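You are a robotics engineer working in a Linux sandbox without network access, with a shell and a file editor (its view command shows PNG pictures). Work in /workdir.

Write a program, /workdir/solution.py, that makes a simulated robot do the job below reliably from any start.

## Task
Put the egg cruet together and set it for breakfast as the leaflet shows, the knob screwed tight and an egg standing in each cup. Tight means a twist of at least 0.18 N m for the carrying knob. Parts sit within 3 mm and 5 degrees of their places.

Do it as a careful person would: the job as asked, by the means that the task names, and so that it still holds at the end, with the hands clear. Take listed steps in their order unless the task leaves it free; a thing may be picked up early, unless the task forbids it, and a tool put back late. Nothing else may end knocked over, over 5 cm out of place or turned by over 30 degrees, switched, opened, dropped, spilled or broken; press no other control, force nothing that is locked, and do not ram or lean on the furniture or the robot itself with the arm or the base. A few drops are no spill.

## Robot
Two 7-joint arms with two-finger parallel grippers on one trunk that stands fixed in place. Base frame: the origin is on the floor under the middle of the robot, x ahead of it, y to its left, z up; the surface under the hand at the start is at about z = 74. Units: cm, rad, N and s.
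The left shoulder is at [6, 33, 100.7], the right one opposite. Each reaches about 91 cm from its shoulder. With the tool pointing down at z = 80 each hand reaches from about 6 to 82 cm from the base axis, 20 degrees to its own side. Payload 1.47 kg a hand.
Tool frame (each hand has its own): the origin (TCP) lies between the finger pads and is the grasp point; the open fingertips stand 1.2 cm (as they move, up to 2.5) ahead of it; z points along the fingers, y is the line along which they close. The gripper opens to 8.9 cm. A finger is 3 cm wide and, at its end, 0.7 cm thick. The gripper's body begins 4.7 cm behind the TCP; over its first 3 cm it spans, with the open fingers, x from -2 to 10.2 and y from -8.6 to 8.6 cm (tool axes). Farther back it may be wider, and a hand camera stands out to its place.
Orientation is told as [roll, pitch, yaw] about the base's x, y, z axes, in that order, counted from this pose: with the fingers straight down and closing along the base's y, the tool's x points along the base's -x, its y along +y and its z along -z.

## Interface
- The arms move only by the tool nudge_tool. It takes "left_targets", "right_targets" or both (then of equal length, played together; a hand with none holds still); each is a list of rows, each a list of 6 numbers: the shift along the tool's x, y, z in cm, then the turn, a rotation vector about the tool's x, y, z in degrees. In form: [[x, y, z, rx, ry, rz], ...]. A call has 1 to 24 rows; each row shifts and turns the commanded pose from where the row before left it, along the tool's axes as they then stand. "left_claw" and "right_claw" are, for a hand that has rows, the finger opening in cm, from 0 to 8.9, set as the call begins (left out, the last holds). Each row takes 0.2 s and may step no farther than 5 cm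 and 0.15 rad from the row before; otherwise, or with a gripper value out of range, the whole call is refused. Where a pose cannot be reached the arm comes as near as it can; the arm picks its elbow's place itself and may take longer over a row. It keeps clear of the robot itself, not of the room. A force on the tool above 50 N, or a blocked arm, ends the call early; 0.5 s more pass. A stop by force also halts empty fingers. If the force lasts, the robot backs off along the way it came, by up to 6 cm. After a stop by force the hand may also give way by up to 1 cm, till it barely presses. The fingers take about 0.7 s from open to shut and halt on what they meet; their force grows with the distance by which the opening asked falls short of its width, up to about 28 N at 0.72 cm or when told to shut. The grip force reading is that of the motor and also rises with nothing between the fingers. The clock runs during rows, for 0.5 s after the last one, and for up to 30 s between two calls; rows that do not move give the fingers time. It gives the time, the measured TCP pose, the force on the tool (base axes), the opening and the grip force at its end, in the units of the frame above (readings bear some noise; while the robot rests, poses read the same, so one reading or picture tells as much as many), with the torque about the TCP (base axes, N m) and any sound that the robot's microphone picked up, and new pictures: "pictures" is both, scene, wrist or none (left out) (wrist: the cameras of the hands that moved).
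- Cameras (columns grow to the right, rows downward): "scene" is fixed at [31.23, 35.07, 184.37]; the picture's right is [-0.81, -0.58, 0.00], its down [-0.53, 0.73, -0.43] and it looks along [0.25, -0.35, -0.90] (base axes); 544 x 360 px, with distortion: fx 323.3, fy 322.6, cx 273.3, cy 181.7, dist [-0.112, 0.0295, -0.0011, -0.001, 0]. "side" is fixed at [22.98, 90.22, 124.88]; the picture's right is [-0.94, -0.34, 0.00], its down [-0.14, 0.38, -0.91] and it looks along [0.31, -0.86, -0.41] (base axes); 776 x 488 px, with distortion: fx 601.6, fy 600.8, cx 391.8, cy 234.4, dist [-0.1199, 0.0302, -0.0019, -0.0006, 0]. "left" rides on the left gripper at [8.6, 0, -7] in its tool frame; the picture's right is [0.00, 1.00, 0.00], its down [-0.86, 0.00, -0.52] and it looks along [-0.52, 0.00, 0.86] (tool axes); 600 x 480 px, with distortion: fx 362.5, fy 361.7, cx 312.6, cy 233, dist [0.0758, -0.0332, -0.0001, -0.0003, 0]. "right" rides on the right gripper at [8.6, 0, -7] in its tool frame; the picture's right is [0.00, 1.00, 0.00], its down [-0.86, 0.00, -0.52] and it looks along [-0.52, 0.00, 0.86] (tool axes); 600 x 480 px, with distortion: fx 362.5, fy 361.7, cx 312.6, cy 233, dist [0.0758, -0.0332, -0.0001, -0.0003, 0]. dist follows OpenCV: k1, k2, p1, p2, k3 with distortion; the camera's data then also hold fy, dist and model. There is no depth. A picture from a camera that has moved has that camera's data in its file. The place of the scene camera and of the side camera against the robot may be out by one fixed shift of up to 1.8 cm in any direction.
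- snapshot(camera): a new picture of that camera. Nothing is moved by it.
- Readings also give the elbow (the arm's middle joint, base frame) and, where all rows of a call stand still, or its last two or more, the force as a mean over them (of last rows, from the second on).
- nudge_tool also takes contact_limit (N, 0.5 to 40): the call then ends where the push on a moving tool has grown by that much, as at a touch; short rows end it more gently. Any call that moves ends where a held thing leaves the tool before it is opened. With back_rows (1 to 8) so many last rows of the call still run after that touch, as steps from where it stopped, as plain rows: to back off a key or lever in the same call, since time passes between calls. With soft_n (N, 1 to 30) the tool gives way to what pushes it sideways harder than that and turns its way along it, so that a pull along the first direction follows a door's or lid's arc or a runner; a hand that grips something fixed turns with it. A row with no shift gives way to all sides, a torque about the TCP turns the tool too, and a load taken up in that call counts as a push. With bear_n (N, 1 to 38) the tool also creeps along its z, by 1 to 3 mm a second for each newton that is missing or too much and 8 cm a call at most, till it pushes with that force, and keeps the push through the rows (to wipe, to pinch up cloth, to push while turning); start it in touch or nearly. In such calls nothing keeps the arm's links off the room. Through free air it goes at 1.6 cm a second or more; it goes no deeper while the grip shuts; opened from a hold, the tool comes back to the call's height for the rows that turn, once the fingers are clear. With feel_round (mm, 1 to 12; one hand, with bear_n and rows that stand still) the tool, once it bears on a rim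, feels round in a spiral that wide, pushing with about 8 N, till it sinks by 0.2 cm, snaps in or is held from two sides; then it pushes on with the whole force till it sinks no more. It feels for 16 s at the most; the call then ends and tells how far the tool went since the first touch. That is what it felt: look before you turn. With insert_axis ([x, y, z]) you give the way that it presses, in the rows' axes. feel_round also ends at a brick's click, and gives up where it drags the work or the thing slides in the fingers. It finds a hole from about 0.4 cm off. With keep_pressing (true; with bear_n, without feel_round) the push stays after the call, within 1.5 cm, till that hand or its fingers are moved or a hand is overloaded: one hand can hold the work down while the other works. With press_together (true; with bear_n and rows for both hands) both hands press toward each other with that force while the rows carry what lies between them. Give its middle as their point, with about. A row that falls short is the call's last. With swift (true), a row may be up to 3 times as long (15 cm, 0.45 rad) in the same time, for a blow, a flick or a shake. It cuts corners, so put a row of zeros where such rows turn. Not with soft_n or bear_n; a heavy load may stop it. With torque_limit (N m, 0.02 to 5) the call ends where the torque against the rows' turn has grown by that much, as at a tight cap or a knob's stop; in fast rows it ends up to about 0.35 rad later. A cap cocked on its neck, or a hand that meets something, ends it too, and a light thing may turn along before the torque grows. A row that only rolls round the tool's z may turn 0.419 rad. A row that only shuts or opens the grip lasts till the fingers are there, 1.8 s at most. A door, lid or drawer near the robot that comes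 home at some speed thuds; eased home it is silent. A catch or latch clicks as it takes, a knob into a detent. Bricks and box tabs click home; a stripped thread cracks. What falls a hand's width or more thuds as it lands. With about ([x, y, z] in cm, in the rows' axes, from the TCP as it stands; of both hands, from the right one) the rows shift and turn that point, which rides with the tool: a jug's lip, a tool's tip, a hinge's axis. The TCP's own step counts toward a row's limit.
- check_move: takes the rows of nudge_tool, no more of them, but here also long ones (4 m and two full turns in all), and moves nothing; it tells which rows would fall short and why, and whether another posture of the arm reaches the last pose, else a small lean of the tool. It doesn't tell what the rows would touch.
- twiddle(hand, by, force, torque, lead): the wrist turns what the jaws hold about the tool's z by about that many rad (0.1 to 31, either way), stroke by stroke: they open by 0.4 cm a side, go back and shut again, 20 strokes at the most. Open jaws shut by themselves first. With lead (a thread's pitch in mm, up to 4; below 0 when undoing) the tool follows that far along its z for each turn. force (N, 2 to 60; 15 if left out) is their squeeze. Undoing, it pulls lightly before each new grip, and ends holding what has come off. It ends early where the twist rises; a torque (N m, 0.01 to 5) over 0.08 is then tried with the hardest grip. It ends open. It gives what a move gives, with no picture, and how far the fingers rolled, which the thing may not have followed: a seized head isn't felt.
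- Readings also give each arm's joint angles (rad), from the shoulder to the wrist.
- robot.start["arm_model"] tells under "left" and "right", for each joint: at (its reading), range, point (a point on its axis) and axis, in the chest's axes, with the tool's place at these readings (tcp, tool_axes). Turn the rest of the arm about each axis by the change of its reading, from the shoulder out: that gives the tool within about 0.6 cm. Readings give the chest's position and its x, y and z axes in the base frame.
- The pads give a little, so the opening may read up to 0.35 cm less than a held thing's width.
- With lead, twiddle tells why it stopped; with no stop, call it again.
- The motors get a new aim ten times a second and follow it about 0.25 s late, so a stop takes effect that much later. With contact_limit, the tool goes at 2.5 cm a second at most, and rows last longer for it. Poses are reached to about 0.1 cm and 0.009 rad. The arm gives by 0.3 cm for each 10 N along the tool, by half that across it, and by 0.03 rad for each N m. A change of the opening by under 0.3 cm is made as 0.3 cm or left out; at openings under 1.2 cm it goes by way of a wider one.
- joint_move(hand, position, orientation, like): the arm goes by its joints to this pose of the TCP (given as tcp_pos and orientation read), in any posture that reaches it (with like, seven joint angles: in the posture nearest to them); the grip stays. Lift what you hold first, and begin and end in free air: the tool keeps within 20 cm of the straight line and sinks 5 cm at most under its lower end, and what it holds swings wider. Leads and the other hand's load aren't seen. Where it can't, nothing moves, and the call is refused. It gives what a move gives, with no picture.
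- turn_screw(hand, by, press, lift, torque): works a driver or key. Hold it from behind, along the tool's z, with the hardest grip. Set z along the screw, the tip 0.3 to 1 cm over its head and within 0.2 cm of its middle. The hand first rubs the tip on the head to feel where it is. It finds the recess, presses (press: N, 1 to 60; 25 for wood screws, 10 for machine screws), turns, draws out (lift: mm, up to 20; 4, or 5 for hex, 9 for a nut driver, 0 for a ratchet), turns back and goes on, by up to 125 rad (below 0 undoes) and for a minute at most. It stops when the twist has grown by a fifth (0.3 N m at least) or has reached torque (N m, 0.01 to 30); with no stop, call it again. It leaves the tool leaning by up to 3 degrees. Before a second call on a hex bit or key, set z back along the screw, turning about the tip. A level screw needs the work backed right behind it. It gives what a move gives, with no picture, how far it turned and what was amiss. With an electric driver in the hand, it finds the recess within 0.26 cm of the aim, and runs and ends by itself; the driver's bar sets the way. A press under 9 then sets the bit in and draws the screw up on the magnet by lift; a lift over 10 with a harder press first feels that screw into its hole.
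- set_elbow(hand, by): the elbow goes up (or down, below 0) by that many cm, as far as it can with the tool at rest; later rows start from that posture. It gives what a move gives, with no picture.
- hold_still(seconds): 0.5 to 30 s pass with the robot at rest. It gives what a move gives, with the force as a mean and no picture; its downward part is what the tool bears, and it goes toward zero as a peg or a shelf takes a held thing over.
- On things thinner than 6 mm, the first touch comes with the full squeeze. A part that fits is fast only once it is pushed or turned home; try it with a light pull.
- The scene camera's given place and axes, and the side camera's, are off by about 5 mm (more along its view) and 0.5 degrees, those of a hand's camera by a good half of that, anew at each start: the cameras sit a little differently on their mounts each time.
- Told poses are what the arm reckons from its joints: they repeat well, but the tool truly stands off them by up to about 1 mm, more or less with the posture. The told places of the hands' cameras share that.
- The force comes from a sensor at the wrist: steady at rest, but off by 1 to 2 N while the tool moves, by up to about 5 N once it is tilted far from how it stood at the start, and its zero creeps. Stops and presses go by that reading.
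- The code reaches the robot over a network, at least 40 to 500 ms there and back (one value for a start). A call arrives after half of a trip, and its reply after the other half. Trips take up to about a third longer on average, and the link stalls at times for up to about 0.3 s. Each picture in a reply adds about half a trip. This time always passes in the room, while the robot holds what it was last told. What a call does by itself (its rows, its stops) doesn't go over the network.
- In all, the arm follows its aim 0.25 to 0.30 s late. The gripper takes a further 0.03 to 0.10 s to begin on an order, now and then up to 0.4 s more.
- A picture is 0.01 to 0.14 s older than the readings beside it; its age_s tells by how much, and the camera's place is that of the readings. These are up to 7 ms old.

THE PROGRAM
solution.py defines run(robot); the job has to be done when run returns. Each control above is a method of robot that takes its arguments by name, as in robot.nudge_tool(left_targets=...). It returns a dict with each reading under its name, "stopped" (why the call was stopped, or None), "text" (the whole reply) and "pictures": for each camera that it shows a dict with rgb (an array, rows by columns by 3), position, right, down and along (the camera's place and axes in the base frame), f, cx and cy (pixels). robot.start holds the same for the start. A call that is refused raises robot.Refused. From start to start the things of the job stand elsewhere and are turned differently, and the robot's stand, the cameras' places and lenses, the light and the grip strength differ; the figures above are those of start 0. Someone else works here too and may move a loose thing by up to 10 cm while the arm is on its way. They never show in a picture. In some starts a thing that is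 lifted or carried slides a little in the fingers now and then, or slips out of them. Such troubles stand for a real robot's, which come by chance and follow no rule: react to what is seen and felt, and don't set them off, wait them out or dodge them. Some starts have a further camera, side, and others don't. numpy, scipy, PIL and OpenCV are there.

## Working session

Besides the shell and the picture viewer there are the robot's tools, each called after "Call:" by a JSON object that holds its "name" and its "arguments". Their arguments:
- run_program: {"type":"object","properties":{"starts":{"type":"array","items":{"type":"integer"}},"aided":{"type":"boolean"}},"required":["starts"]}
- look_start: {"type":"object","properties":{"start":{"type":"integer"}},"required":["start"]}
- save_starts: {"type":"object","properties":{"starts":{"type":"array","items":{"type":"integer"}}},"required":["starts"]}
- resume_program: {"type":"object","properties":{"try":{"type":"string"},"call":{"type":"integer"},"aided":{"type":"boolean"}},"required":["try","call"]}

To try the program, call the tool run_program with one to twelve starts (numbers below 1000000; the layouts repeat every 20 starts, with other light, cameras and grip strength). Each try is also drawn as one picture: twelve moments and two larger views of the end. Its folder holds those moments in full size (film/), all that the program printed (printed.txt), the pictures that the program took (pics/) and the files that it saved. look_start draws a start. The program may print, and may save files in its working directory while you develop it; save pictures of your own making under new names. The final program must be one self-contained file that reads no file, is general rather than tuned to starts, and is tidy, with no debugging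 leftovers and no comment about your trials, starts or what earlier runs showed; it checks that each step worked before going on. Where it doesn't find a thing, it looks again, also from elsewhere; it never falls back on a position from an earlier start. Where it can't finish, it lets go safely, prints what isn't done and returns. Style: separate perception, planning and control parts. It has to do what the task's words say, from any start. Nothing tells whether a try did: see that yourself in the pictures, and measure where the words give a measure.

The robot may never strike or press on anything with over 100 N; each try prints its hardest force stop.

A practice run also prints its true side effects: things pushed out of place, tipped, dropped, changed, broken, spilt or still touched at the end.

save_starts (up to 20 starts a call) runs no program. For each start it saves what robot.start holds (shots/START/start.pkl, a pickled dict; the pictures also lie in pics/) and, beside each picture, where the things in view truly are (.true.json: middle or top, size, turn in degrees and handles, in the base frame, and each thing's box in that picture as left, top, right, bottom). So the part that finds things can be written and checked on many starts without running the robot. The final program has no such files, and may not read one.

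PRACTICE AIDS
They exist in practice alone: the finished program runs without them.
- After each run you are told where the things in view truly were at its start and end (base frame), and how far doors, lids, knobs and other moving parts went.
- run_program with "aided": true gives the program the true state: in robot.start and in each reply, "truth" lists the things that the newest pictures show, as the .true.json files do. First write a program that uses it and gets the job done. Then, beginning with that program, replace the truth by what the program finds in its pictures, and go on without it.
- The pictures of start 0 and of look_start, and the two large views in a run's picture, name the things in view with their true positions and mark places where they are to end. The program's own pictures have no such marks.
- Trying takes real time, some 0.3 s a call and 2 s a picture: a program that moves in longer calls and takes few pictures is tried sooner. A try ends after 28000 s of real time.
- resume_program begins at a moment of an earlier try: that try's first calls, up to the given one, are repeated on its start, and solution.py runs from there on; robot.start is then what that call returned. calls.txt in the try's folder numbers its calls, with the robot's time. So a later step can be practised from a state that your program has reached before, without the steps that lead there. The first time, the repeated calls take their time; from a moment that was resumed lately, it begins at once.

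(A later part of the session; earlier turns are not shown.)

```bash
cd /workdir; cat src/22_models.py src/44_grips.py src/46_transfers.py
```

```text
PAINTS = ("tan", "brown", "yellow", "blue", "white", "dark", "plain")


def band(paint, radius, height, slope=0.0):
    """Spots of paint round a turned shape, as rows of point, normal and paint number."""
    radial = turn(Z, np.arange(0, 360, 30))[:, :3, 0]
    return np.column_stack([radius * radial + height * Z, unit(radial + slope * Z), np.full(12, PAINTS.index(paint))])


def patch(paint, points, normal):
    return np.column_stack([points, np.tile(normal, (len(points), 1)), np.full(len(points), PAINTS.index(paint))])


def disc(paint, radius, height, normal):
    return patch(paint, band(paint, radius, height)[::2, :3], normal)


@dataclass(eq=False)
class Model:
    """A kind of thing. Its z runs from foot to top; rests are the tilts at which it is likely to lie.

    A turned thing looks the same all round its z, a reversible one is the same upside down,
    and one that stands can be left on its foot on a flat top.
    """
    name: str
    shapes: list
    spots: list
    solids: Solids
    height: float = 0.0
    rests: tuple = (0,)
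    turned: bool = False
    reversible: bool = False
    stands: bool = True

    def edges(self, eyes):
        return [np.concatenate(parts, 1) for parts in zip(*(shape.edges(eyes) for shape in self.shapes))]

    def paint(self, eyes):
        """The spots of paint, their paint numbers and, for each eye, which of them face it."""
        spots = np.concatenate(self.spots)
        facing = (unit(eyes[:, None] - spots[:, :3]) * spots[:, 3:6]).sum(-1) > 0.35
        return spots[:, :3], spots[:, 6].astype(int), facing

    @cached_property
    def hull(self):
        """Points all over the surface."""
        return self.edges(100 * unit(lattice((-1, 0.1, 1), (-1, 0.1, 1), (-0.8, 0.1, 0.8))))[0].reshape(-1, 3)

    def centre(self, pose):
        return place(pose, self.height / 2 * Z)

    def lowest(self, pose):
        return place(pose, self.hull)[..., 2].min(-1)

    @cached_property
    def twins(self):
        """The changes of pose that leave it as it is."""
        spins = turn(Z, np.arange(0, 360, 15 if self.turned else 180))
        return products([np.eye(4), shift(z=self.height) @ turn(Y, 180)][:1 + self.reversible], spins)

    @cached_property
    def tumbles(self):
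        """Changes of pose that tip it over every way about its middle."""
        tips = products(turn(Z, np.arange(0, 360, 60 if self.turned else 180)),
                        turn(Y, (35, 70, 105, 145)[:3 if self.reversible else 4]))
        return shift(z=self.height / 2) @ tips @ shift(z=-self.height / 2)

    def aligned(self, pose, like):
        """The pose that means the same as the given one and is most like the other."""
        pose = max(pose @ self.twins, key=lambda twin: (twin[:3, :3] * like[:3, :3]).sum())
        return frame((swing(like[:3, 2], pose[:3, 2]) @ like)[:3, :3], pose[:3, 3]) if self.turned else pose

    def levelled(self, pose):
        """The same pose, for a turned thing with its y level."""
        heading = np.degrees(np.arctan2(pose[1, 2], pose[0, 2]))
        return shift(*pose[:3, 3]) @ turn(Z, heading) @ turn(Y, angle(pose[:3, 2], Z)) if self.turned else pose

    def deviation(self, pose, wanted):
        """How far it is from the wanted pose: in cm, and in degrees of lean and of turn in all."""
        pose = self.aligned(pose, wanted)
        return np.array([np.linalg.norm(self.centre(pose) - self.centre(wanted)), angle(pose[:3, 2], wanted[:3, 2]),
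                         np.degrees(np.linalg.norm(rotation_between(pose, wanted)))])

    def resting(self, tilts, step=15):
        """Poses on the plane z = 0 with the middle over the origin, at every heading that makes a difference."""
        poses = np.concatenate([
            turn(Z, np.arange(0, 1 if self.turned and tilt % 180 == 0 else 360, step))
            @ turn(Y, tilt) @ shift(z=-self.height / 2) for tilt in tilts])
        return shift(z=-self.lowest(poses)) @ poses


POT = Model("pot",
            [Lathe([(1.45, 0), (1.45, 4.52), (1.38, 4.55), (1.38, 5.25), (1.14, 5.6)],
                   rings=[(1.45, 0), (1.45, 4.53), (1.14, 5.6)])],
            [band("plain", 1.45, height) for height in (0.9, 2.2, 3.5)] + [disc("plain", 0.7, 5.6, Z)],
            cylinder(1.45, (0, 5.6)), 5.6, (0, 90), True)
COLUMN = Model("column",
               [Lathe([(1.2, 0), (1.2, 0.5), (1.08, 1.0), (1.08, 3.9), (1.2, 4.4), (1.2, 4.9)],
                      rings=[(1.2, 0), (1.2, 4.9), (0.8, 0), (0.8, 4.9)], step=0.25)],
               [band("tan", 1.1, height) for height in (0.6, 1.8, 3.1, 4.3)]
               + [disc("tan", 1.0, 0, -Z), disc("tan", 1.0, 4.9, Z)],
               cylinder(1.2, (0, 4.9)), 4.9, (0, 90), True, True)
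KNOB = Model("knob",
             [Lathe([(1.1, 0), (1.1, 0.37), (0.69, 0.82), (0.59, 3.1), (1.43, 3.6), (1.43, 5.0), (0.9, 5.6)],
                    rings=[(1.1, 0), (1.1, 0.37), (1.43, 3.6), (0.9, 5.6)], step=0.25)],
             [band("plain", 0.6, 2.0), band("plain", 1.4, 4.3), disc("plain", 0.5, 5.6, Z), disc("plain", 0.7, 0, -Z)],
             cylinder(1.1, (0, 0.7)) + cylinder(0.7, (0.7, 3.1)) + cylinder(1.43, (3.1, 5.6)), 5.6, (0, 85, 180), True)
CUP = Model("cup",
            [Lathe([(1.65, 0), (1.71, 0.76), (1.15, 1.22), (1.15, 1.57), (1.89, 2.3), (2.18, 2.9), (2.3, 3.6),
                    (2.42, 4.42)],
                   rings=[(1.65, 0), (1.71, 0.76), (1.86, 2.31), (2.08, 2.67), (2.28, 3.32), (2.29, 4.46)])],
            [band("blue", 1.71, 0.4), band("blue", 2.0, 2.5, -0.5), band("blue", 2.4, 3.9, -0.1),
             disc("white", 1.4, 4.3, Z), disc("white", 1.0, 0, -Z)],
            cylinder(1.71, (0, 2.1)) + cylinder(2.2, (2.1, 2.9)) + cylinder(2.45, (2.9, 4.4)), 4.4, (0, 79, 180), True)
EGG = Model("egg", [Ovoid(2.145, 0, 5.7, taper=0.1, count=60)],
            [band("tan", *ring) for ring in ((1.0, 0.3, -3), (1.9, 1.3, -0.5), (2.15, 2.6, 0), (1.8, 4.1, 0.5),
                                             (1.0, 5.3, 2))],
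            cylinder(1.55, (0, 5.7)) + cylinder(1.95, (0.7, 4.7)) + cylinder(2.15, (1.4, 3.8)), 5.7, (0, 88), True,
            stands=False)

SPOON_HOLES = (-3.2, 3.2, -5.8, 5.8)
BAR = Model("spoon bar",
            [Slab(0, 1, [(0, 0, 1.3, 7.1, 1.3)],
                  holes=[(0, 0, 0.57, 0.57, 0)] + [(0, y, 0.53, 0.53, 0.53) for y in SPOON_HOLES])],
            [patch("tan", lattice((-0.6, 0.6), (-4.5, -2, -1.2, 1.2, 2, 4.5), (z,)), normal)
             for z, normal in ((1, Z), (0, -Z))]
            + [patch("tan", lattice((1.3 * side,), span(5, 2), (0.5,)), side * X) for side in (-1, 1)],
            box((-1.3, 1.3), (-7.1, 7.1), (0, 1), 1.3), 1.0, (0, 35, 90), reversible=True)
SPOON = Model("spoon",
              [Lathe([(0.2, 0), (0.34, 0.2), (0.34, 7.25), (0.24, 8.65)], rings=[(0.2, 0)]),
               Ovoid(1.03, 8.65, 11.7, flatness=0.34, count=36)],
              [band("yellow", 0.1, height) for height in (3.5, 5.5, 7.5)]
              + [band("yellow", 0.2, 9.7), band("yellow", 0.2, 10.7), disc("yellow", 0.1, 11, Z)],
              cylinder(0.34, (0, 8.65)) + box((-0.35, 0.35), (-1.03, 1.03), (8.65, 11.7), 0.35), 11.7, (88,),
              stands=False)

CUP_SEATS = [(4.7, -3.6), (4.7, 3.6), (-4.7, -3.6), (-4.7, 3.6)]
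POT_SEATS = {"salt pot": 9.0, "pepper pot": -9.0}
BASE_THICKNESS, POST_HEIGHT, STUD_HEIGHT = 1.7, 5.85, 6.9
BASE_SLAB = box((-7.8, 7.8), (-11.5, 11.5), (-BASE_THICKNESS, 0), 4.0)
POST = box((-0.5, 0.5), (-0.5, 0.5), (0, POST_HEIGHT)) + cylinder(0.3, (POST_HEIGHT, STUD_HEIGHT))
BASE = Model("base",
             [Slab(-0.6, 0, holes=[(x, y, 1.75, 1.75, 1.75) for x, y in CUP_SEATS]
                   + [(0, y, 1.5, 1.5, 1.5) for y in POT_SEATS.values()], step=0.35),
              Slab(-0.6, 0, holes=[(0, y, 0.485, 0.485, 0.485) for y in SPOON_HOLES], step=0.2)],
             [patch("white", lattice((-2.5, 2.5), (-7.5, -1.5, 1.5, 7.5)), Z)], BASE_SLAB + POST)

TABLE = Model("table", [Slab(-0.1, 0, [(0, 0, 40, 60, 0)], step=2.0)],
              [patch("white", lattice((-36, -25, 0), (-56, 56)), Z)], box((-40, 40), (-60, 60), (-10, 0)))
WALLS = box((-140, 60), (-80, -60), (-70, 200)) + box((40, 60), (-80, 160), (-70, 200)) \
    + box((-100, -77), (-80, 160), (-70, 200))
TRAY_HEIGHT = 0.9
TRAY = Model("tray", [Slab(0, TRAY_HEIGHT, [(0, 0, 12.6, 13.6, 1.5)], step=1.0)],
             [patch("dark", lattice((-11.8, 11.8), span(12, 4), (TRAY_HEIGHT,)), Z),
              patch("dark", lattice(span(8, 4), (-12.8, 12.8), (TRAY_HEIGHT,)), Z)],
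             box((-12.6, 12.6), (-13.6, 13.6), (0, TRAY_HEIGHT), 1.5))
RINGS = [(x, y) for x in (-0.3, -8.5) for y in (9.2, 1.0)]
RACK = box((7.2, 9.8), (-4.3, 12.3), (0, 3.7))
RACK_HOLES = [(8.5, y) for y in (10.75, 6.25, 1.75, -2.75)]
TRAY_FITTINGS = sum((cylinder(2.0, (0, 1.8), x, y) for x, y in RINGS), RACK)
LEAFLET_LEAN = turn(Y, -60)
LEAFLET = Model("leaflet", [Slab(-0.1, 0, [(14.85, 0, 14.85, 21, 0)], step=1.0)],
                [patch("white", lattice((0.5, 29), span(20, 4)), Z)], box((0, 29.7), (-21, 21), (-8, 0)))
TEA_BOX = Model("tea box",
                [Slab(0, 4.2, [(0, 0, 6.2, 9.5, 0)], step=1.0), Slab(5.3, 5.4, holes=[(0, 0, 4.7, 8.0, 0)], step=1.0)],
                [patch("brown", lattice((-5.4, 0), (-8.7, -4, 4, 8.7), (4.2,)), Z),
                 patch("brown", lattice((-6.2,), (-8.7, -5, 5, 8.7), (1,)), -X),
                 patch("plain", lattice((-7.2,), span(9, 3)), Z)],
                box((-6.2, 6.2), (-9.5, 9.5), (0, 5.4)))


@dataclass
class Grip:
    """A way to hold a thing: the tool's pose in the thing's frame. An exact grip will do for the final placing.

    Fingers that come at the thing askew need some extra width.
    """
    tool: np.ndarray
    width: float
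    cost: float
    exact: bool
    extra: float = 0.0


def pad_spots(width, spots):
    """The tool's poses, with their costs, that bring spots of the pads (x, inset from the tip) to the origin."""
    return [(FINGERS_DOWN @ shift(x=-x, z=inset - fingertip(width)), cost) for x, inset, cost in spots]


def pitch_range(limit):
    return np.append(span(limit, 15), (-7.5, 7.5))


def crosswise(height, width, spots, steepest=45, spin=0, cost=0.0, pitches=pitch_range(135)):
    """Grips that close square to the thing's z, at that height; those pitched up to steepest are exact."""
    return [Grip(shift(z=height) @ turn(Z, spin) @ turn(Y, pitch) @ spot, width, cost + extra + 0.5 * (0 < pitch <= 60),
                 abs(pitch) <= steepest)
            for pitch in pitches for spot, extra in pad_spots(width, spots)]


def endwise(model, inset):
    """Grips on the two ends, which serve only to fetch a lying thing."""
    return [Grip(shift(z=model.height / 2) @ turn(X, side) @ spot, model.height, extra, False)
            for side in (-90, 90) for spot, extra in pad_spots(model.height, [(0, inset, 1.5), (0, 0.3, 2.5)])]


DEEP, SHALLOW, CORNERS = [(0, 1.5, 0)], [(0, 0.7, 0.4)], [(-0.7, 0.6, 0.9), (0.7, 0.6, 0.9)]
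TIPS = [(0, 0, 0), (-1.35, 0.05, 0.6), (1.35, 0.05, 0.6)]
BOWL = [(0, 1.3, 0), (-0.5, 1.3, 0.2), (0.5, 1.3, 0.2)]
GRIPS = {
    COLUMN: crosswise(4.6, 2.4, DEEP + SHALLOW + CORNERS, 30) + endwise(COLUMN, 0.7),
    BAR: crosswise(0.5, 2.6, [(0, 0.25, 0)], spin=90, pitches=(0,))
    + crosswise(0.5, 2.6, [(-1.0, 0.15, 1.5), (1.0, 0.15, 1.5)], spin=90, pitches=span(30, 10))
    + [Grip(shift(y=y, z=0.5) @ turn(Z, 90) @ spot, 2.6, cost, False)
       for y in (-4.5, 4.5) for spot, cost in pad_spots(2.6, [(0, 0.25, 1)])],
    KNOB: crosswise(4.35, 2.8, [(0, 1.0, 0)], 0) + crosswise(4.3, 2.8, [(0, 0.5, 0.5)] + CORNERS, -1)
    + endwise(KNOB, 0.6),
    CUP: crosswise(4.25, 4.9, DEEP + SHALLOW + CORNERS) + crosswise(0.4, 3.4, SHALLOW, -1, cost=1.5)
    + endwise(CUP, 1.2),
    EGG: crosswise(2.62, 4.2, TIPS) + crosswise(2.9, 4.15, TIPS, cost=1.5, pitches=pitch_range(45))
    + crosswise(2.6, 4.25, [(0, 1.0, 0)] + CORNERS, -1) + endwise(EGG, 1.0),
    POT: crosswise(3.7, 2.9, DEEP + SHALLOW + CORNERS) + endwise(POT, 0.7),
    SPOON: crosswise(10.2, 0.7, BOWL, 30, 90, pitches=np.arange(-45, 20, 7.5))
    + crosswise(10.2, 0.7, BOWL, 30, 90, cost=1.5, pitches=(22.5, 30, 45))
    + crosswise(6.3, 0.7, [(0, 0.12, 2), (-1.1, 0.12, 2.5), (1.1, 0.12, 2.5)], -1),
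}
# Where fingers can pinch a thing anyhow: a frame whose z runs along that stretch, the stretch's ends, and its width.
SHANKS = {COLUMN: (np.eye(4), 0.4, 4.5, 2.4), KNOB: (np.eye(4), 3.8, 4.8, 2.8), CUP: (np.eye(4), 3.8, 4.3, 4.8),
          EGG: (np.eye(4), 2.3, 2.9, 4.25), POT: (np.eye(4), 0.8, 4.4, 2.9), SPOON: (np.eye(4), 1.0, 8.4, 0.7),
          BAR: (shift(z=0.5) @ turn(X, -90) @ turn(Z, 90), -5.6, 5.6, 2.6)}


def bites(tools):
    """How far the pads reach over the bar's two long sides, and how far over its two faces."""
    edges = place(inverse(tools), lattice((-1.3, 1.3), (0, BAR.height), span(5.6, 0.4))[:, [0, 2, 1]])
    covered = np.minimum(1.5 - np.abs(edges[..., 0]), fingertip(2.6) - edges[..., 2])
    depths = covered.reshape(len(tools), 2, 2, -1).max(3)
    return depths.max(2).min(1), depths.min(2).max(1)


def rough_grips(model, samples):
    """Tool poses in the thing's frame, extra widths and costs for rows of numbers.

    They tell the place along the shank, the roll round it, the skew against it, the pitch and the spot on the pads.
    """
    axis, first, last, width = SHANKS[model]
    along, roll, skew, pitch, x, inset = samples.T
    tools = axis @ shift(z=along) @ turn(Z, roll) @ turn(X, skew) @ turn(Y, pitch) @ FINGERS_DOWN \
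        @ shift(x=-x, z=inset - fingertip(width))
    extras = 3.0 * np.abs(np.tan(np.radians(skew))) + width * (1 / np.cos(np.radians(skew)) - 1)
    off_middle = (2 * along - first - last) / (last - first)
    costs = (skew / 15) ** 2 + 0.5 * x ** 2 + ramp(-inset, -0.7, -0.1) + off_middle ** 2
    if model is BAR:
        sine, cosine = np.abs([np.sin(np.radians(roll)), np.cos(np.radians(roll))])
        extras += 2.6 * cosine + sine - 2.6
        on_sides, on_faces = bites(tools)
        costs += np.where(sine < 0.6, 4 * sine ** 2 + 20 * ramp(-on_sides, -0.6, 0),
                          1 + 4 * cosine ** 2 + 3 * inset + 20 * ramp(-on_faces, -1.0, -0.3))
    return tools, extras, costs


BACK_OFF, LEAST_PLAY, TRANSFER_COST = 6.0, 0.7, 5.0
RANDOM = np.random.default_rng(0)


@dataclass
class Reach:
    """How a hand stands at a place: the tool's pose, the arm's joints, and the way from there out into free air."""
    cost: float
    tool: np.ndarray
    joints: np.ndarray
    way: np.ndarray


@dataclass
class Transfer:
    """One move of a part by one hand; with no target, the part is only to be brought out into the open."""
    body: Kinematics
    grip: Grip
    source: Place
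    pick: Reach
    target: Place = None
    put: Reach = None

    @property
    def strain(self):
        return self.grip.cost + self.pick.cost

    @property
    def cost(self):
        """Hard reaches count extra, so that two easy moves go before a hard one; a fetch has more moves to follow."""
        reaches = np.array([self.strain, self.put.cost if self.put else 2 * TRANSFER_COST])
        return TRANSFER_COST + (reaches + 2 * np.maximum(reaches - 4, 0)).sum()


def tightness(gaps, floor):
    """A cost for a hand's gaps to other things and to the tops."""
    return 4 * ramp(-gaps, -1.2, -0.1) ** 2 + ramp(-floor, -0.35, -0.08)


class Planner:
    """Finds a string of transfers, with stops in between to change grip or hand, that brings a part to a goal."""

    def __init__(self, scene, bodies, part, grips=None):
        self.scene, self.bodies, self.part, self.model = scene, bodies, part, part.model
        cups = [cup for cup in scene.parts if part.model is EGG and cup.model is CUP and scene.seat_of(CUP, cup.pose)]
        self.flats = sum((CUP.solids.at(cup.pose) for cup in cups), scene.flats().widened(0.35))
        self.obstacles = scene.obstacles(part, *cups)
        self.grips = grips or GRIPS[part.model]
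        self.known = {}

    def hand_gaps(self, tools, widths, ways, rise, least=0.1):
        """The hand's least gap to other things on its way in and out, and its gap to the tops."""
        spheres = place(tools, hand_centres(widths))
        closed = place(tools, hand_centres(widths - LEAST_PLAY))
        floor = np.minimum(self.flats.clearance(spheres, HAND_RADII), self.flats.clearance(closed, HAND_RADII))
        gaps = np.where(floor > least - 0.02, 1.5, least)
        for back, up in ((0, 0), (0.25, 0), (0.6, 0), (1, 0), (0, 1.5), (0, 3), (0, 0.7 * rise), (0, rise)):
            rows = gaps > least
            shifted = spheres[rows] + (up * Z + back * ways[rows])[:, None]
            gaps[rows] = np.minimum(gaps[rows], self.obstacles.clearance(shifted, HAND_RADII, 1.5))
        return gaps, floor

    def snag_costs(self, tools):
        """A cost for putting the fingers just where they have failed before."""
        costs = np.zeros(len(tools))
        for snag in self.scene.snags:
            way = inverse(snag) @ tools
            near = np.linalg.norm(way[:, :3, 3], axis=1) < 0.8
            costs += 2.5 * (near & (way[:, 2, 2] > 0.98) & (way[:, 1, 1] ** 2 > 0.95))
        return costs

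    def jam_costs(self, pose, tools, samples):
        """A cost for skewed grips on the bar that can't swing it square, since it would run into something."""
        squared = tools @ inverse(rough_grips(BAR, samples * [1, 1, 0, 1, 1, 1])[0])
        rim = lattice((-1.2, 1.2), span(6.4, 1.6), (0.5,))
        gaps = (self.scene.flats() + self.obstacles).clearance(place(np.vstack([squared, [pose]]), rim), 0 * rim[:, 0])
        return 8 * ramp(min(gaps[-1], 0) - gaps[:-1], 0.05, 0.35)

    def arm_costs(self, body, tools, ways, rise):
        """Postures for the tool poses, with a cost that is infinite where the arm can't work there."""
        joints, fine = body.solve(tools, wall=self.scene.wall)
        costs, rival = body.awkwardness(joints), resting_arm(body.other, self.scene)
        solids = self.flats + self.obstacles + rival
        for ends in (tools, frame(origin=ways) @ tools, shift(z=rise) @ tools):
            postures, reached = body.solve(ends, joints)
            gaps = solids.clearance(body.spheres(body.links(postures)), ARM_SPHERES[:, 4])
            fine &= reached & (gaps > 1.0) & (np.abs(postures - joints).max(1) < 0.9)
            costs = np.maximum(costs, body.awkwardness(postures) + ramp(-gaps, -3, -1))
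        fine &= rival.clearance(*Load(FULL_OPENING).spheres(shift(z=rise) @ tools)) > 2
        return joints, np.where(fine, costs, np.inf)

    def reaches(self, station):
        """The best reach at the station for each arm and grip that have one."""
        if station in self.known:
            return self.known[station]
        usable = [k for k, grip in enumerate(self.grips) if grip.exact or not station.name]
        numbers = np.tile(usable, len(self.model.twins))
        tools = products(station.pose @ self.model.twins, [self.grips[k].tool for k in usable])
        tilts, slopes = angle(tools[:, :3, 2], -Z), np.abs(tools[:, 2, 1])
        keep = (tilts < 80) & (slopes < 0.62)
        numbers, tools, costs = numbers[keep], tools[keep], (0.6 * (tilts / 45) ** 2 + 3 * slopes)[keep]
        widths = np.array([self.grips[k].width + LEAST_PLAY for k in numbers])
        ways = -BACK_OFF * tools[:, :3, 2]
        gaps, floor = self.hand_gaps(tools, widths, ways, station.rise)
        costs += tightness(gaps, floor) + self.snag_costs(tools)
        best = self.known[station] = {}
        for body in self.bodies:
            rows = np.flatnonzero((gaps > 0.1) & body.may_reach(tools))
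            joints, extras = self.arm_costs(body, tools[rows], ways[rows], station.rise) if len(rows) else ((), ())
            for row, posture, extra in zip(rows, joints, extras):
                key, cost = (body, numbers[row]), costs[row] + extra
                if cost < (best[key].cost if key in best else np.inf):
                    best[key] = Reach(cost, tools[row], posture, ways[row])
        return best

    def opening(self, grip, reach, station):
        """The opening that leaves most room both to the part and to its neighbours."""
        plays = np.array([2.4, 1.8, 1.2, LEAST_PLAY])
        widths, tools = grip.width + grip.extra + plays, np.tile(reach.tool, (len(plays), 1, 1))
        gaps, _ = self.hand_gaps(tools, widths, np.tile(reach.way, (len(plays), 1)), station.rise)
        return widths[np.minimum(gaps, plays / 2).argmax()]

    def transfer(self, source, target):
        """The best single move between two stations, as a list that is empty if there is none."""
        picks = self.reaches(source)
        puts = self.reaches(target) if picks else {}
        options = [Transfer(key[0], self.grips[key[1]], source, picks[key], target, puts[key])
                   for key in picks if key in puts]
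        return sorted(options, key=lambda option: option.cost)[:1]

    def rough_reaches(self, body, source, samples):
        """Costs and reaches for rough grips; the last number of each turns the way out from backward to upward.

        A hand that just fails to fit gets a high but finite cost, which tells a search where to go on.
        """
        tools, extras, costs = rough_grips(self.model, samples[:, :6])
        tools = source.pose @ tools
        upward = unit(Z - tools[:, :3, 1] * tools[:, 2:3, 1])
        ways = BACK_OFF * unit(samples[:, 6:] * upward - (1 - samples[:, 6:]) * tools[:, :3, 2])
        rows = np.flatnonzero((angle(tools[:, :3, 2], -Z) < 65) & body.may_reach(tools) & (costs < 20))
        gaps, floor = self.hand_gaps(tools[rows], SHANKS[self.model][3] + extras[rows] + LEAST_PLAY, ways[rows],
                                     source.rise, -0.8)
        overlap = -np.minimum([gaps, floor], 0).sum(0)
        costs[rows] += tightness(gaps, floor) + self.snag_costs(tools[rows]) \
            + 20 * (np.minimum(gaps, floor) < 0.1) + 20 * overlap
        if self.model is BAR and len(rows):
            costs[rows] += self.jam_costs(source.pose, tools[rows], samples[rows, :6])
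        rows = rows[costs[rows].argsort()[:400]]
        joints, strains = self.arm_costs(body, tools[rows], ways[rows], source.rise) if len(rows) else ((), ())
        options = [(Reach(costs[row] + strain, tools[row], posture, ways[row]), extras[row], samples[row])
                   for row, posture, strain in zip(rows, joints, strains) if np.isfinite(strain)]
        return sorted(options, key=lambda option: option[0].cost)

    def fetch(self, source):
        """A move that gets a part out of a tight corner by a rough grip, as a list that is empty if there is none.

        The grip is found by a random search that closes in on the best ones.
        """
        _, first, last, width = SHANKS[self.model]
        limits = np.array([(first, last), (-180, 180), (-25, 25), (-180, 180), (-1.2, 1.2), (0.1, 1.2), (0, 1)])
        steps, options = np.array([0.5, 8, 6, 8, 0.4, 0.2, 0.3]), []
        for body in self.bodies:
            best = self.rough_reaches(body, source, RANDOM.uniform(*limits.T, (20000, 7)))[:30]
            for scale in (1, 1, 0.6, 0.6, 0.3) if best else ():
                samples = np.repeat([sample for *_, sample in best], 30, 0)
                samples = np.clip(samples + scale * steps * RANDOM.normal(size=samples.shape), *limits.T)
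                best = sorted(best + self.rough_reaches(body, source, samples), key=lambda option: option[0].cost)[:30]
            options += [Transfer(body, Grip(inverse(source.pose) @ reach.tool, width, 0.0, False, extra), source, reach)
                        for reach, extra, _ in best[:1] if reach.cost < 20]
        return sorted(options, key=lambda option: option.cost)[:1]

    def free_spots(self):
        """Level, roomy spots before the base: toward the left, in the middle and toward the right."""
        middle = self.scene.base[:3, 3]
        spots = middle + lattice(np.arange(-27, 9, 1.5), span(39, 1.5))
        spots[:, 2] = self.scene.ground(spots)
        ring = 4.5 * turn(Z, span(180, 45))[:, :3, 0]
        level = np.all([self.scene.ground(spots + way) == spots[:, 2] for way in ring], 0)
        spots = spots[level & (spots[:, 2] < middle[2] - 0.3)]
        room = np.minimum(self.obstacles.distances(spots + 1.5 * Z).min(0), 9)
        return [spots[(room - 0.15 * np.linalg.norm(spots - (middle[0] - 15, y, middle[2]), axis=1)).argmax()]
                for y in (middle[1] + 14, middle[1] / 2, middle[1] - 14)]

    def stops(self, tilts=()):
        """Stations where the part can wait: standing ones, and lying ones at its usual tilt or at the given tilts."""
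        spots = [shift(*spot) for spot in self.free_spots()]
        standing = [holder for holder in self.scene.holders
                    if holder.model is self.model and self.scene.vacant(holder, self.part)]
        if self.model is SPOON:
            standing += [Place(SPOON, holder.pose @ turn(Z, 90), holder.depth) for holder in standing]
        if self.model.stands:
            standing = [Place(self.model, spot) for spot in spots]
        lying = self.model.resting(tilts or (self.model.rests[self.model.turned],), 45)
        return standing, [Place(self.model, pose) for pose in products(spots, lying)]

    def plan(self, source, goal):
        """The cheapest string of transfers that is found, or an empty one; an unscrewed knob is first set aside."""
        def total(string):
            return sum(step.cost for step in string) if string else np.inf

        best, (standing, lying) = self.transfer(source, goal), self.stops()
        if source.name == "knob":
            return [Transfer(step.body, step.grip, source, step.pick) for step in best]
        for stops in ([[stop] for stop in standing], [[stop] for stop in lying],
                      [[first, second] for first in lying + standing for second in standing]):
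            if stops and total(best) > (len(stops[0]) + 1) * (TRANSFER_COST + 2.5):
                for waits in stops:
                    string = []
                    for leg in zip([source] + waits, waits + [goal]):
                        string = (step := self.transfer(*leg)) and string + step
                        if not string:
                            break
                    best = min(best, string, key=total)
        strain = best[0].strain if best else np.inf
        if not source.name and (not best or strain > 6 and not self.part.fetched):
            best = [step for step in self.fetch(source) if step.strain < strain - 3] or best
        return best


def viewpoints(scene, body, joints, part, count=2):
    """Tool poses and postures from which a hand's camera has a part well in sight, and what they cost together."""
    leans = np.concatenate([np.eye(4)[None], products(turn(Z, np.arange(0, 360, 45)), turn(Y, (20, 40)))])
    spots = products(products(leans, FINGERS_DOWN @ turn(Z, np.arange(0, 360, 45))), shift(z=(-11, -15, -20)))
    tools, blockers = shift(*part.centre) @ spots, scene.obstacles(part)
    solids = scene.flats() + scene.obstacles() + resting_arm(body.other, scene)
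    tools = tools[body.may_reach(tools) & (solids.clearance(*Load(FULL_OPENING).spheres(tools)) > 2.5)]
    if not len(tools):
        return [], np.inf
    postures, fine = body.solve(tools, wall=scene.wall)
    fine &= solids.clearance(body.spheres(body.links(postures)), ARM_SPHERES[:, 4]) > 2.5
    rays = place(tools, CAMERA[:3, 3]) - part.centre
    points = place(part.pose, part.model.hull[::len(part.model.hull) // 40])
    blockers = blockers[blockers.distances(part.centre)[:, 0] < 14]
    hidden = np.array([blockers.block(points, part.centre + ray).mean() for ray in rays])
    costs = np.where(fine, 0.7 * body.awkwardness(postures) + 4 * hidden + np.abs(angle(rays, Z) - 42) / 25
                     + 0.15 * (np.linalg.norm(rays, axis=1) - 20), np.inf)
    chosen, total = [], 0
    for _ in range(count):
        ranks = costs + 0.1 * np.abs(postures - joints).sum(1)
        best = ranks.argmin()
        if np.isfinite(costs[best]):
            chosen.append((tools[best], postures[best]))
        total, joints = total + costs[best], postures[best]
        costs += 4 * (1 - np.sin(np.radians(angle(rays * [1, 1, 0], rays[best] * [1, 1, 0])))) \
            + 3 * ramp(-angle(rays, rays[best]), -50, -20)
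    return chosen, total
```

```bash
cd /workdir; cat src/56_handler.py src/60_job.py
```

```text
TIGHT = 0.26
TOPPLING = (53, 58)  # tilts from which a bar that is held by its faces settles flat when it is let go


class Handler:
    """Carries out transfers: takes a part, carries it, sets it down and lets go."""

    def __init__(self, arms):
        self.arms, self.scene = arms, arms.scene
        self.knob_tight = False

    def move(self, planner, transfer):
        arm = next(arm for arm in self.arms if arm.body is transfer.body)
        try:
            self.take(arm, planner, transfer)
        except Trouble:
            self.scene.snags.append(transfer.pick.tool)
            raise
        if transfer.target:
            self.deliver(arm, transfer.grip, transfer.target, transfer.put)
        else:
            self.free_hand(arm)

    def take(self, arm, planner, transfer):
        """Pick a part up and see how it lies in the hand; one taken askew settles only once it is lifted."""
        part, opening = planner.part, planner.opening(transfer.grip, transfer.pick, transfer.source)
        self.approach(arm, part, transfer.pick, opening)
        self.close(arm, part, transfer, opening)
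        if transfer.target:
            view = arm.look()
            dump('held', [view], self.scene, part, arm.pose @ arm.hold.pose)  #DBG
            arm.hold.size_up(view, arm.pose, self.scene.blockers(part))
        if not self.lift(arm, transfer.source.rise):
            self.release(arm, opening, transfer.pick.way)
            raise Trouble(f"the {part.model.name} couldn't be lifted")
        if not transfer.target:
            view = arm.look()
            dump('held', [view], self.scene, part, arm.pose @ arm.hold.pose)  #DBG
            arm.hold.size_up_askew(view, arm.pose, self.scene.obstacles(part))

    def approach(self, arm, part, reach, opening):
        """Bring the open fingers round a part, after a last look at it."""
        model = part.model
        self.arms.travel(arm, shift(*reach.way) @ reach.tool, reach.joints)
        view = arm.look(opening)
        found = fit(model, part.pose, [view], self.scene.blockers(part), SLIDING, reaches=(10, 6, 4, 2))
        dbg('ready', (found.pose - part.pose)[:3, 3], 'q %.2f %.2f %.1f' % (found.outline, found.paint, found.sight), 'opening', opening)  #DBG
        dump('ready', [view], self.scene, part, found.pose)  #DBG
        blind = end_on(model, part.pose, view)
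        if found.sight > 0.15 and (found.paint if blind else found.quality) < DOUBTFUL:
            raise Trouble(f"the {model.name} is no longer where it was")
        pose = found.pose if found.sight > 0.15 and not blind else part.pose
        tool, part.pose = shift(*(model.centre(pose) - part.centre)) @ reach.tool, pose
        arm.glide((shift(*reach.way / 4) @ tool, 1.0), (tool, 0.3), contact_limit=6)
        if np.linalg.norm((arm.pose - tool)[:3, 3]) > 0.3:
            dbg('met', (arm.pose - tool)[:3, 3], arm.force)  #DBG
            arm.glide((shift(*reach.way) @ tool, 1.0))
            raise Trouble(f"the fingers met something on the way to the {model.name}")
        if model is SPOON and angle(part.pose[:3, 2], Z) > 70:
            self.touch_down(arm)

    def touch_down(self, arm):
        """Feel for the top under the fingertips and stop just over it, so that they get well round a thin thing."""
        start = arm.pose  #DBG
        arm.glide((shift(z=-0.5) @ arm.pose, 0.08), contact_limit=2)
        dbg('touched', (arm.pose - start)[:3, 3], arm.force)  #DBG
        if arm.stopped:
            arm.glide((shift(z=0.1) @ arm.pose, 0.1))

    def close(self, arm, part, transfer, opening):
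        """Shut the fingers; a knob that is on its stud is also unscrewed, and a bar taken askew may turn on edge."""
        grip, model = transfer.grip, part.model
        before, force = arm.pose, arm.force  #DBG
        arm.set_opening(0)
        dbg('closed', model.name, arm.width, (arm.force - force) @ arm.pose[:3, :3], (arm.pose - before)[:3, 3] @ arm.pose[:3, :3])  #DBG
        pose = model.aligned(inverse(arm.pose) @ part.pose, inverse(grip.tool))
        if transfer.source.name == "knob":
            self.unscrew(arm)
        least = BAR.height if model is BAR and not transfer.target else grip.width
        if not max(least - 0.55, 0.35 * least) < arm.width < grip.width + grip.extra + 0.3:
            dbg('width', arm.width)  #DBG
            self.release(arm, opening, transfer.pick.way)
            raise Trouble(f"the fingers didn't close on the {model.name} as they should")
        if transfer.target:
            pose[1, 3] -= model.centre(pose)[1]
        arm.hold, part.fetched = Hold(part, pose, arm.width), not transfer.target

    def lift(self, arm, rise):
        """Raise the held part, or go back if it is fast; tells whether it came."""
        start = arm.pose
        came = arm.glide((shift(z=1) @ start, 0.3), (shift(z=rise) @ start, 1.5), contact_limit=7)
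        if not came:
            arm.glide((start, 0.3), contact_limit=12)
        return came

    def withdraw(self, arm, rise, idle_force):
        """Take a part back off its place, unless a light pull shows that it has caught there; tells whether it came."""
        start = arm.pose
        arm.glide((shift(z=0.5) @ start, 0.2))
        dbg('pulled', arm.force - idle_force)  #DBG
        if arm.force[2] > idle_force[2] - 5 and self.lift(arm, rise - 0.5):
            return True
        arm.glide((start, 0.2))
        return False

    def deliver(self, arm, grip, target, reach):
        """Set the held part down at the target; where either has moved too far for that, find a new way or a stop."""
        hold, model, failures = arm.hold, arm.hold.part.model, 0
        for _ in range(6):
            planned = model.aligned(target.pose, reach.tool @ inverse(grip.tool))
            self.arms.travel(arm, shift(z=target.rise) @ planned @ inverse(hold.pose), reach.joints)
            wanted, idle_force = model.aligned(self.aim(arm, target), planned), arm.force
            if (model.deviation(hold.pose, inverse(grip.tool)) > (0.3, 5, 5)).any() \
                    or model.deviation(wanted, planned)[0] > 1.5:
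                grip, target, reach = self.way_down(arm, [target])
                continue
            short = self.seat(arm, wanted @ inverse(hold.pose), target, spiral=3 + 2 * failures)
            if target.keeps(short, failures > 0) or not self.withdraw(arm, max(target.rise - short, 2), idle_force):
                if model is KNOB and target.name:
                    self.screw(arm)
                hold.part.pose = model.levelled(wanted)
                planner = Planner(self.scene, [arm.body], hold.part)
                self.release(arm, min(planner.opening(grip, reach, target), grip.width + 1.2), reach.way)
                return
            failures += 1
            if failures == 3:
                break
        self.scene.snags.append(reach.tool)
        raise Trouble(f"the {model.name} doesn't go into its place")

    def way_down(self, arm, targets=()):
        """The grip as it now is, with the first of the targets or else a stop where it lets the hand put its part."""
        part = arm.hold.part
        grip = Grip(inverse(arm.hold.pose), arm.hold.width, 0.0, True)
        planner = Planner(self.scene, [arm.body], part, grips=[grip])
        tilts = TOPPLING if part.model is BAR and grip.width < 1.8 else ()
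        for stations in [[target] for target in targets] + list(planner.stops(tilts)):
            options = [(station, reach) for station in stations for reach in planner.reaches(station).values()]
            if options:
                station, reach = min(options, key=lambda option: option[1].cost)
                dbg('way down', station.name, show(part.model, station.pose), reach.cost)  #DBG
                return grip, station, reach
        raise Trouble(f"there is no way to put the {part.model.name} down")

    def aim(self, arm, target):
        """Look at the held part and at its target; gives the pose that the target turns out to have."""
        scene, hold, view = self.scene, arm.hold, arm.look()
        shows = hold.follow(view, arm.pose, scene.obstacles(hold.part).grown(0.2))
        dbg('aim', err(hold.part.model, arm.pose @ hold.pose))  #DBG
        dump('aim', [view], scene, hold.part, arm.pose @ hold.pose)  #DBG
        if not shows:
            raise Trouble(f"the {hold.part.model.name} can't be made out in the hand")
        hold.part.pose = arm.pose @ hold.pose
        return scene.pinpoint(target, [view]) if target.name else target.pose

    def seat(self, arm, tool, target, spiral):
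        """Lower the held part until it bears, if need be push and feel for the hole; gives how far it stays short."""
        def height():
            return (arm.pose - tool)[2, 3]

        depth, down = target.depth, (-Z @ tool[:3, :3]).tolist()
        entry = [(depth - 0.3, 0.1), (0.4, 0.3)] if depth > 1 and target.model is not EGG else []
        legs = [(depth + 0.5, 0.6)] + entry + [(-0.5 if depth else -1.0, 0.1)]
        arm.glide((shift(z=depth + 1.2) @ tool, 1.0), contact_limit=6)
        for _ in range(6):
            before = height()
            arm.glide(*[(frame(tool[:3, :3], arm.pose[:3, 3] + (level - before) * Z), pace)
                        for level, pace in legs if level < before], contact_limit=4)
            dbg('lowered', (arm.pose - tool)[:3, 3], arm.force, arm.width)  #DBG
            touch = height()
            if touch > target.slack and depth:
                arm.nudge(np.zeros((4, 6)), bear_n=6, insert_axis=down)
                dbg('pushed', (arm.pose - tool)[:3, 3], arm.force)  #DBG
            if height() > max(target.slack, touch - 0.3) and depth and target.model is not EGG:
                arm.nudge(np.zeros((2, 6)), bear_n=6, feel_round=spiral, insert_axis=down)
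                dbg('felt', (arm.pose - tool)[:3, 3], arm.force)  #DBG
            if height() < target.slack or height() > touch - 0.3:
                break
        return height()

    def screw(self, arm):
        """Turn the knob until the twist tells that it is tight."""
        arm.hold = None
        for _ in range(4):
            arm.call("twiddle", hand=arm.hand, by=15, force=20, torque=TIGHT, lead=10 * THREAD_PITCH)
            dbg('twiddled', arm.pose[:3, 3], arm.force, arm.torque, arm.width)  #DBG
            if arm.stopped:
                self.knob_tight = "torque" in arm.stopped
                break

    def unscrew(self, arm):
        """Turn the knob back until it is free, and hold it."""
        self.knob_tight, start = False, arm.pose
        for _ in range(4):
            arm.call("twiddle", hand=arm.hand, by=-15, force=20, torque=2 * TIGHT, lead=-10 * THREAD_PITCH)
            dbg('untwiddled', arm.pose[:3, 3], arm.force, arm.torque, arm.width)  #DBG
            if arm.stopped:
                break
        arm.glide((frame(start[:3, :3], arm.pose[:3, 3]), 1.0))
        arm.set_opening(0)

    def release(self, arm, opening, way):
        arm.hold = None
        arm.set_opening(opening)
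        arm.glide((shift(*way / 4) @ arm.pose, 0.5), (shift(*way) @ arm.pose, 1.5))

    def free_hand(self, arm):
        """Put down what the hand holds: neatly if that can be done, else by lowering it until it bears."""
        try:
            self.deliver(arm, *self.way_down(arm))
        except Trouble:
            dbg('free_hand', sys.exc_info()[1])  #DBG
            if not arm.hold:
                raise
        if arm.hold:
            self.lower_anyhow(arm)

    def lower_anyhow(self, arm):
        """Lower the held part just as it lies in the hand, over the nearest free spot that the arm can get to."""
        hold, spots = arm.hold, Planner(self.scene, [], arm.hold.part).free_spots()
        for spot in sorted(spots, key=lambda spot: np.linalg.norm(spot - arm.pose[:3, 3])):
            if self.arms.try_travel(arm, frame(arm.pose[:3, :3], spot + 14 * Z), arm.joints):
                break
        arm.glide((shift(z=self.scene.level - arm.pose[2, 3]) @ arm.pose, 0.3), contact_limit=4)
        hold.part.pose = arm.pose @ hold.pose
        self.release(arm, arm.width + 1.2, BACK_OFF * Z)


# ======================================================================================
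# The job
# ======================================================================================

TOLERANCES = {COLUMN: (0.27, 4, 12), BAR: (0.27, 4, 12), KNOB: (0.3, 5, 12), CUP: (0.27, 4, 12), EGG: (0.3, 4.5, 12),
              POT: (0.3, 4, 12), SPOON: (0.4, 7, 14)}
REVIEWED = (0.3, 5, 14)
MOST_SETBACKS, MOST_MOVES = 14, 7


class Job:
    """Works through the leaflet's steps in their order."""

    def __init__(self, robot):
        left, right = Arm(robot, "left"), Arm(robot, "right")
        self.scene = Scene([arm.view_of(robot.start["pictures"][arm.hand]) for arm in (left, right)])
        self.arms = Arms(left, right, self.scene)
        self.lookout, self.handler = Lookout(self.arms), Handler(self.arms)

    def open_places(self):
        return [goal for goal in self.scene.places if goal not in self.scene.filled]

    def measure(self, part, goal, views):
        """How far a part that the views have just located is off its place, as a share of what will do."""
        wanted = self.scene.pinpoint(goal, views)
        dbg('deviation', goal.name, part.model.deviation(part.pose, wanted), part.centre - part.model.centre(wanted))  #DBG
        return (part.model.deviation(part.pose, wanted) / TOLERANCES[part.model]).max()

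    def sits(self, part, goal, leeway=1.0):
        """Look at a part and tell whether it is in its place, the knob also tight; in doubt, look from more sides."""
        for sides in (2, 4):
            views = self.lookout.inspect(part, sides)
            if not views:
                raise Trouble(f"the {part.model.name} is not where it was")
            loose = part.model is KNOB and not self.handler.knob_tight
            if loose or self.scene.seat_of(part.model, part.pose) is not goal:
                return False
            if self.measure(part, goal, views) < leeway:
                return True
        return False

    def plan(self, part, goal):
        planner = Planner(self.scene, [arm.body for arm in self.arms], part)
        seat = self.scene.seat_of(part.model, part.pose)
        return planner, planner.plan(Place(part.model, part.pose, *(seat.depth, seat.name) if seat else ()), goal)

    def choose(self, goal):
        """The part that is to fill a place: the one that is there already, or the one that gets there most easily."""
        if goal.model is POT:
            return self.lookout.tell_pots_apart()[goal.name]
        scene = self.scene
        parts = [part for part in scene.parts if part.model is goal.model and part not in scene.filled.values()]
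        if not parts:
            raise Trouble(f"there is no {goal.model.name} to be seen")
        there = [part for part in parts if scene.seat_of(part.model, part.pose) is goal]
        if there or len(parts) == 1:
            return (there + parts)[0]
        return min(parts, key=lambda part: sum(step.cost for step in self.plan(part, goal)[1]) or np.inf)

    def fill(self, goal):
        """Move a part until it is seen to sit in its place."""
        part = self.choose(goal)
        for _ in range(MOST_MOVES):
            if self.sits(part, goal):
                self.scene.filled[goal] = part
                self.scene.reopen_places()
                return
            planner, plan = self.plan(part, goal)
            dbg('plan', goal.name, [desc(t) for t in plan])  #DBG
            if not plan:
                raise Trouble(f"there is no way to bring the {part.model.name} to its place")
            self.handler.move(planner, plan[0])
        raise Trouble(f"the {part.model.name} doesn't stay in its place")

    def review(self):
        """Look over the finished cruet, and strike off what isn't in its place after all."""
        scene = self.scene
        views = [view for arm in self.arms.in_turn() for view in self.lookout.circle(arm)]
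        for goal, part in list(scene.filled.items()):
            if not self.built_in(goal) and not scene.confirm(part, views, REVIEWED):
                del scene.filled[goal]
                if self.sits(part, goal, 1.3):
                    scene.filled[goal] = part
                dbg('review', goal.name, goal in scene.filled)  #DBG

    def built_in(self, goal):
        """Whether what is in a place is held fast by the post or hidden under something that is in place."""
        return goal.model in (COLUMN, BAR, KNOB) or any(other.on == goal.name for other in self.scene.filled)

    def recover(self):
        """Empty the hands and find out where everything is now."""
        scene = self.scene
        for arm in self.arms:
            if arm.hold:
                self.handler.free_hand(arm)
            self.arms.draw_up(arm)
        self.lookout.look_again([part for goal, part in scene.filled.items() if self.built_in(goal)])
        scene.reopen_places()

    def work(self):
        """Fill the places; whatever goes wrong, look again and go on from what is found."""
        for _ in range(MOST_SETBACKS):
            try:
                self.recover() if self.lookout.surveyed else self.lookout.look_round()
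                while self.open_places():
                    self.fill(self.open_places()[0])
                self.review()
                if not self.open_places():
                    return
            except Exception as trouble:
                import traceback; dbg('TROUBLE', trouble if isinstance(trouble, Trouble) else 'Traceback ' + traceback.format_exc())  #DBG
                print("setback:", trouble)
                if isinstance(trouble, Slip):
                    self.scene.let_fall(trouble.part)

    def finish(self):
        """Leave the hands empty and clear, and tell what isn't done."""
        for arm in self.arms.in_turn():
            try:
                if arm.hold:
                    self.handler.free_hand(arm)
                self.arms.draw_up(arm)
                self.arms.park(arm)
            except Trouble as trouble:
                print(f"the {arm.hand} arm couldn't be put away: {trouble}")
        names = [goal.name for goal in self.open_places()]
        print("not done: " + ", ".join(names) if names else "the cruet is put together and set")


def run(robot):
    job = Job(robot)
    job.work()
    job.finish()
```

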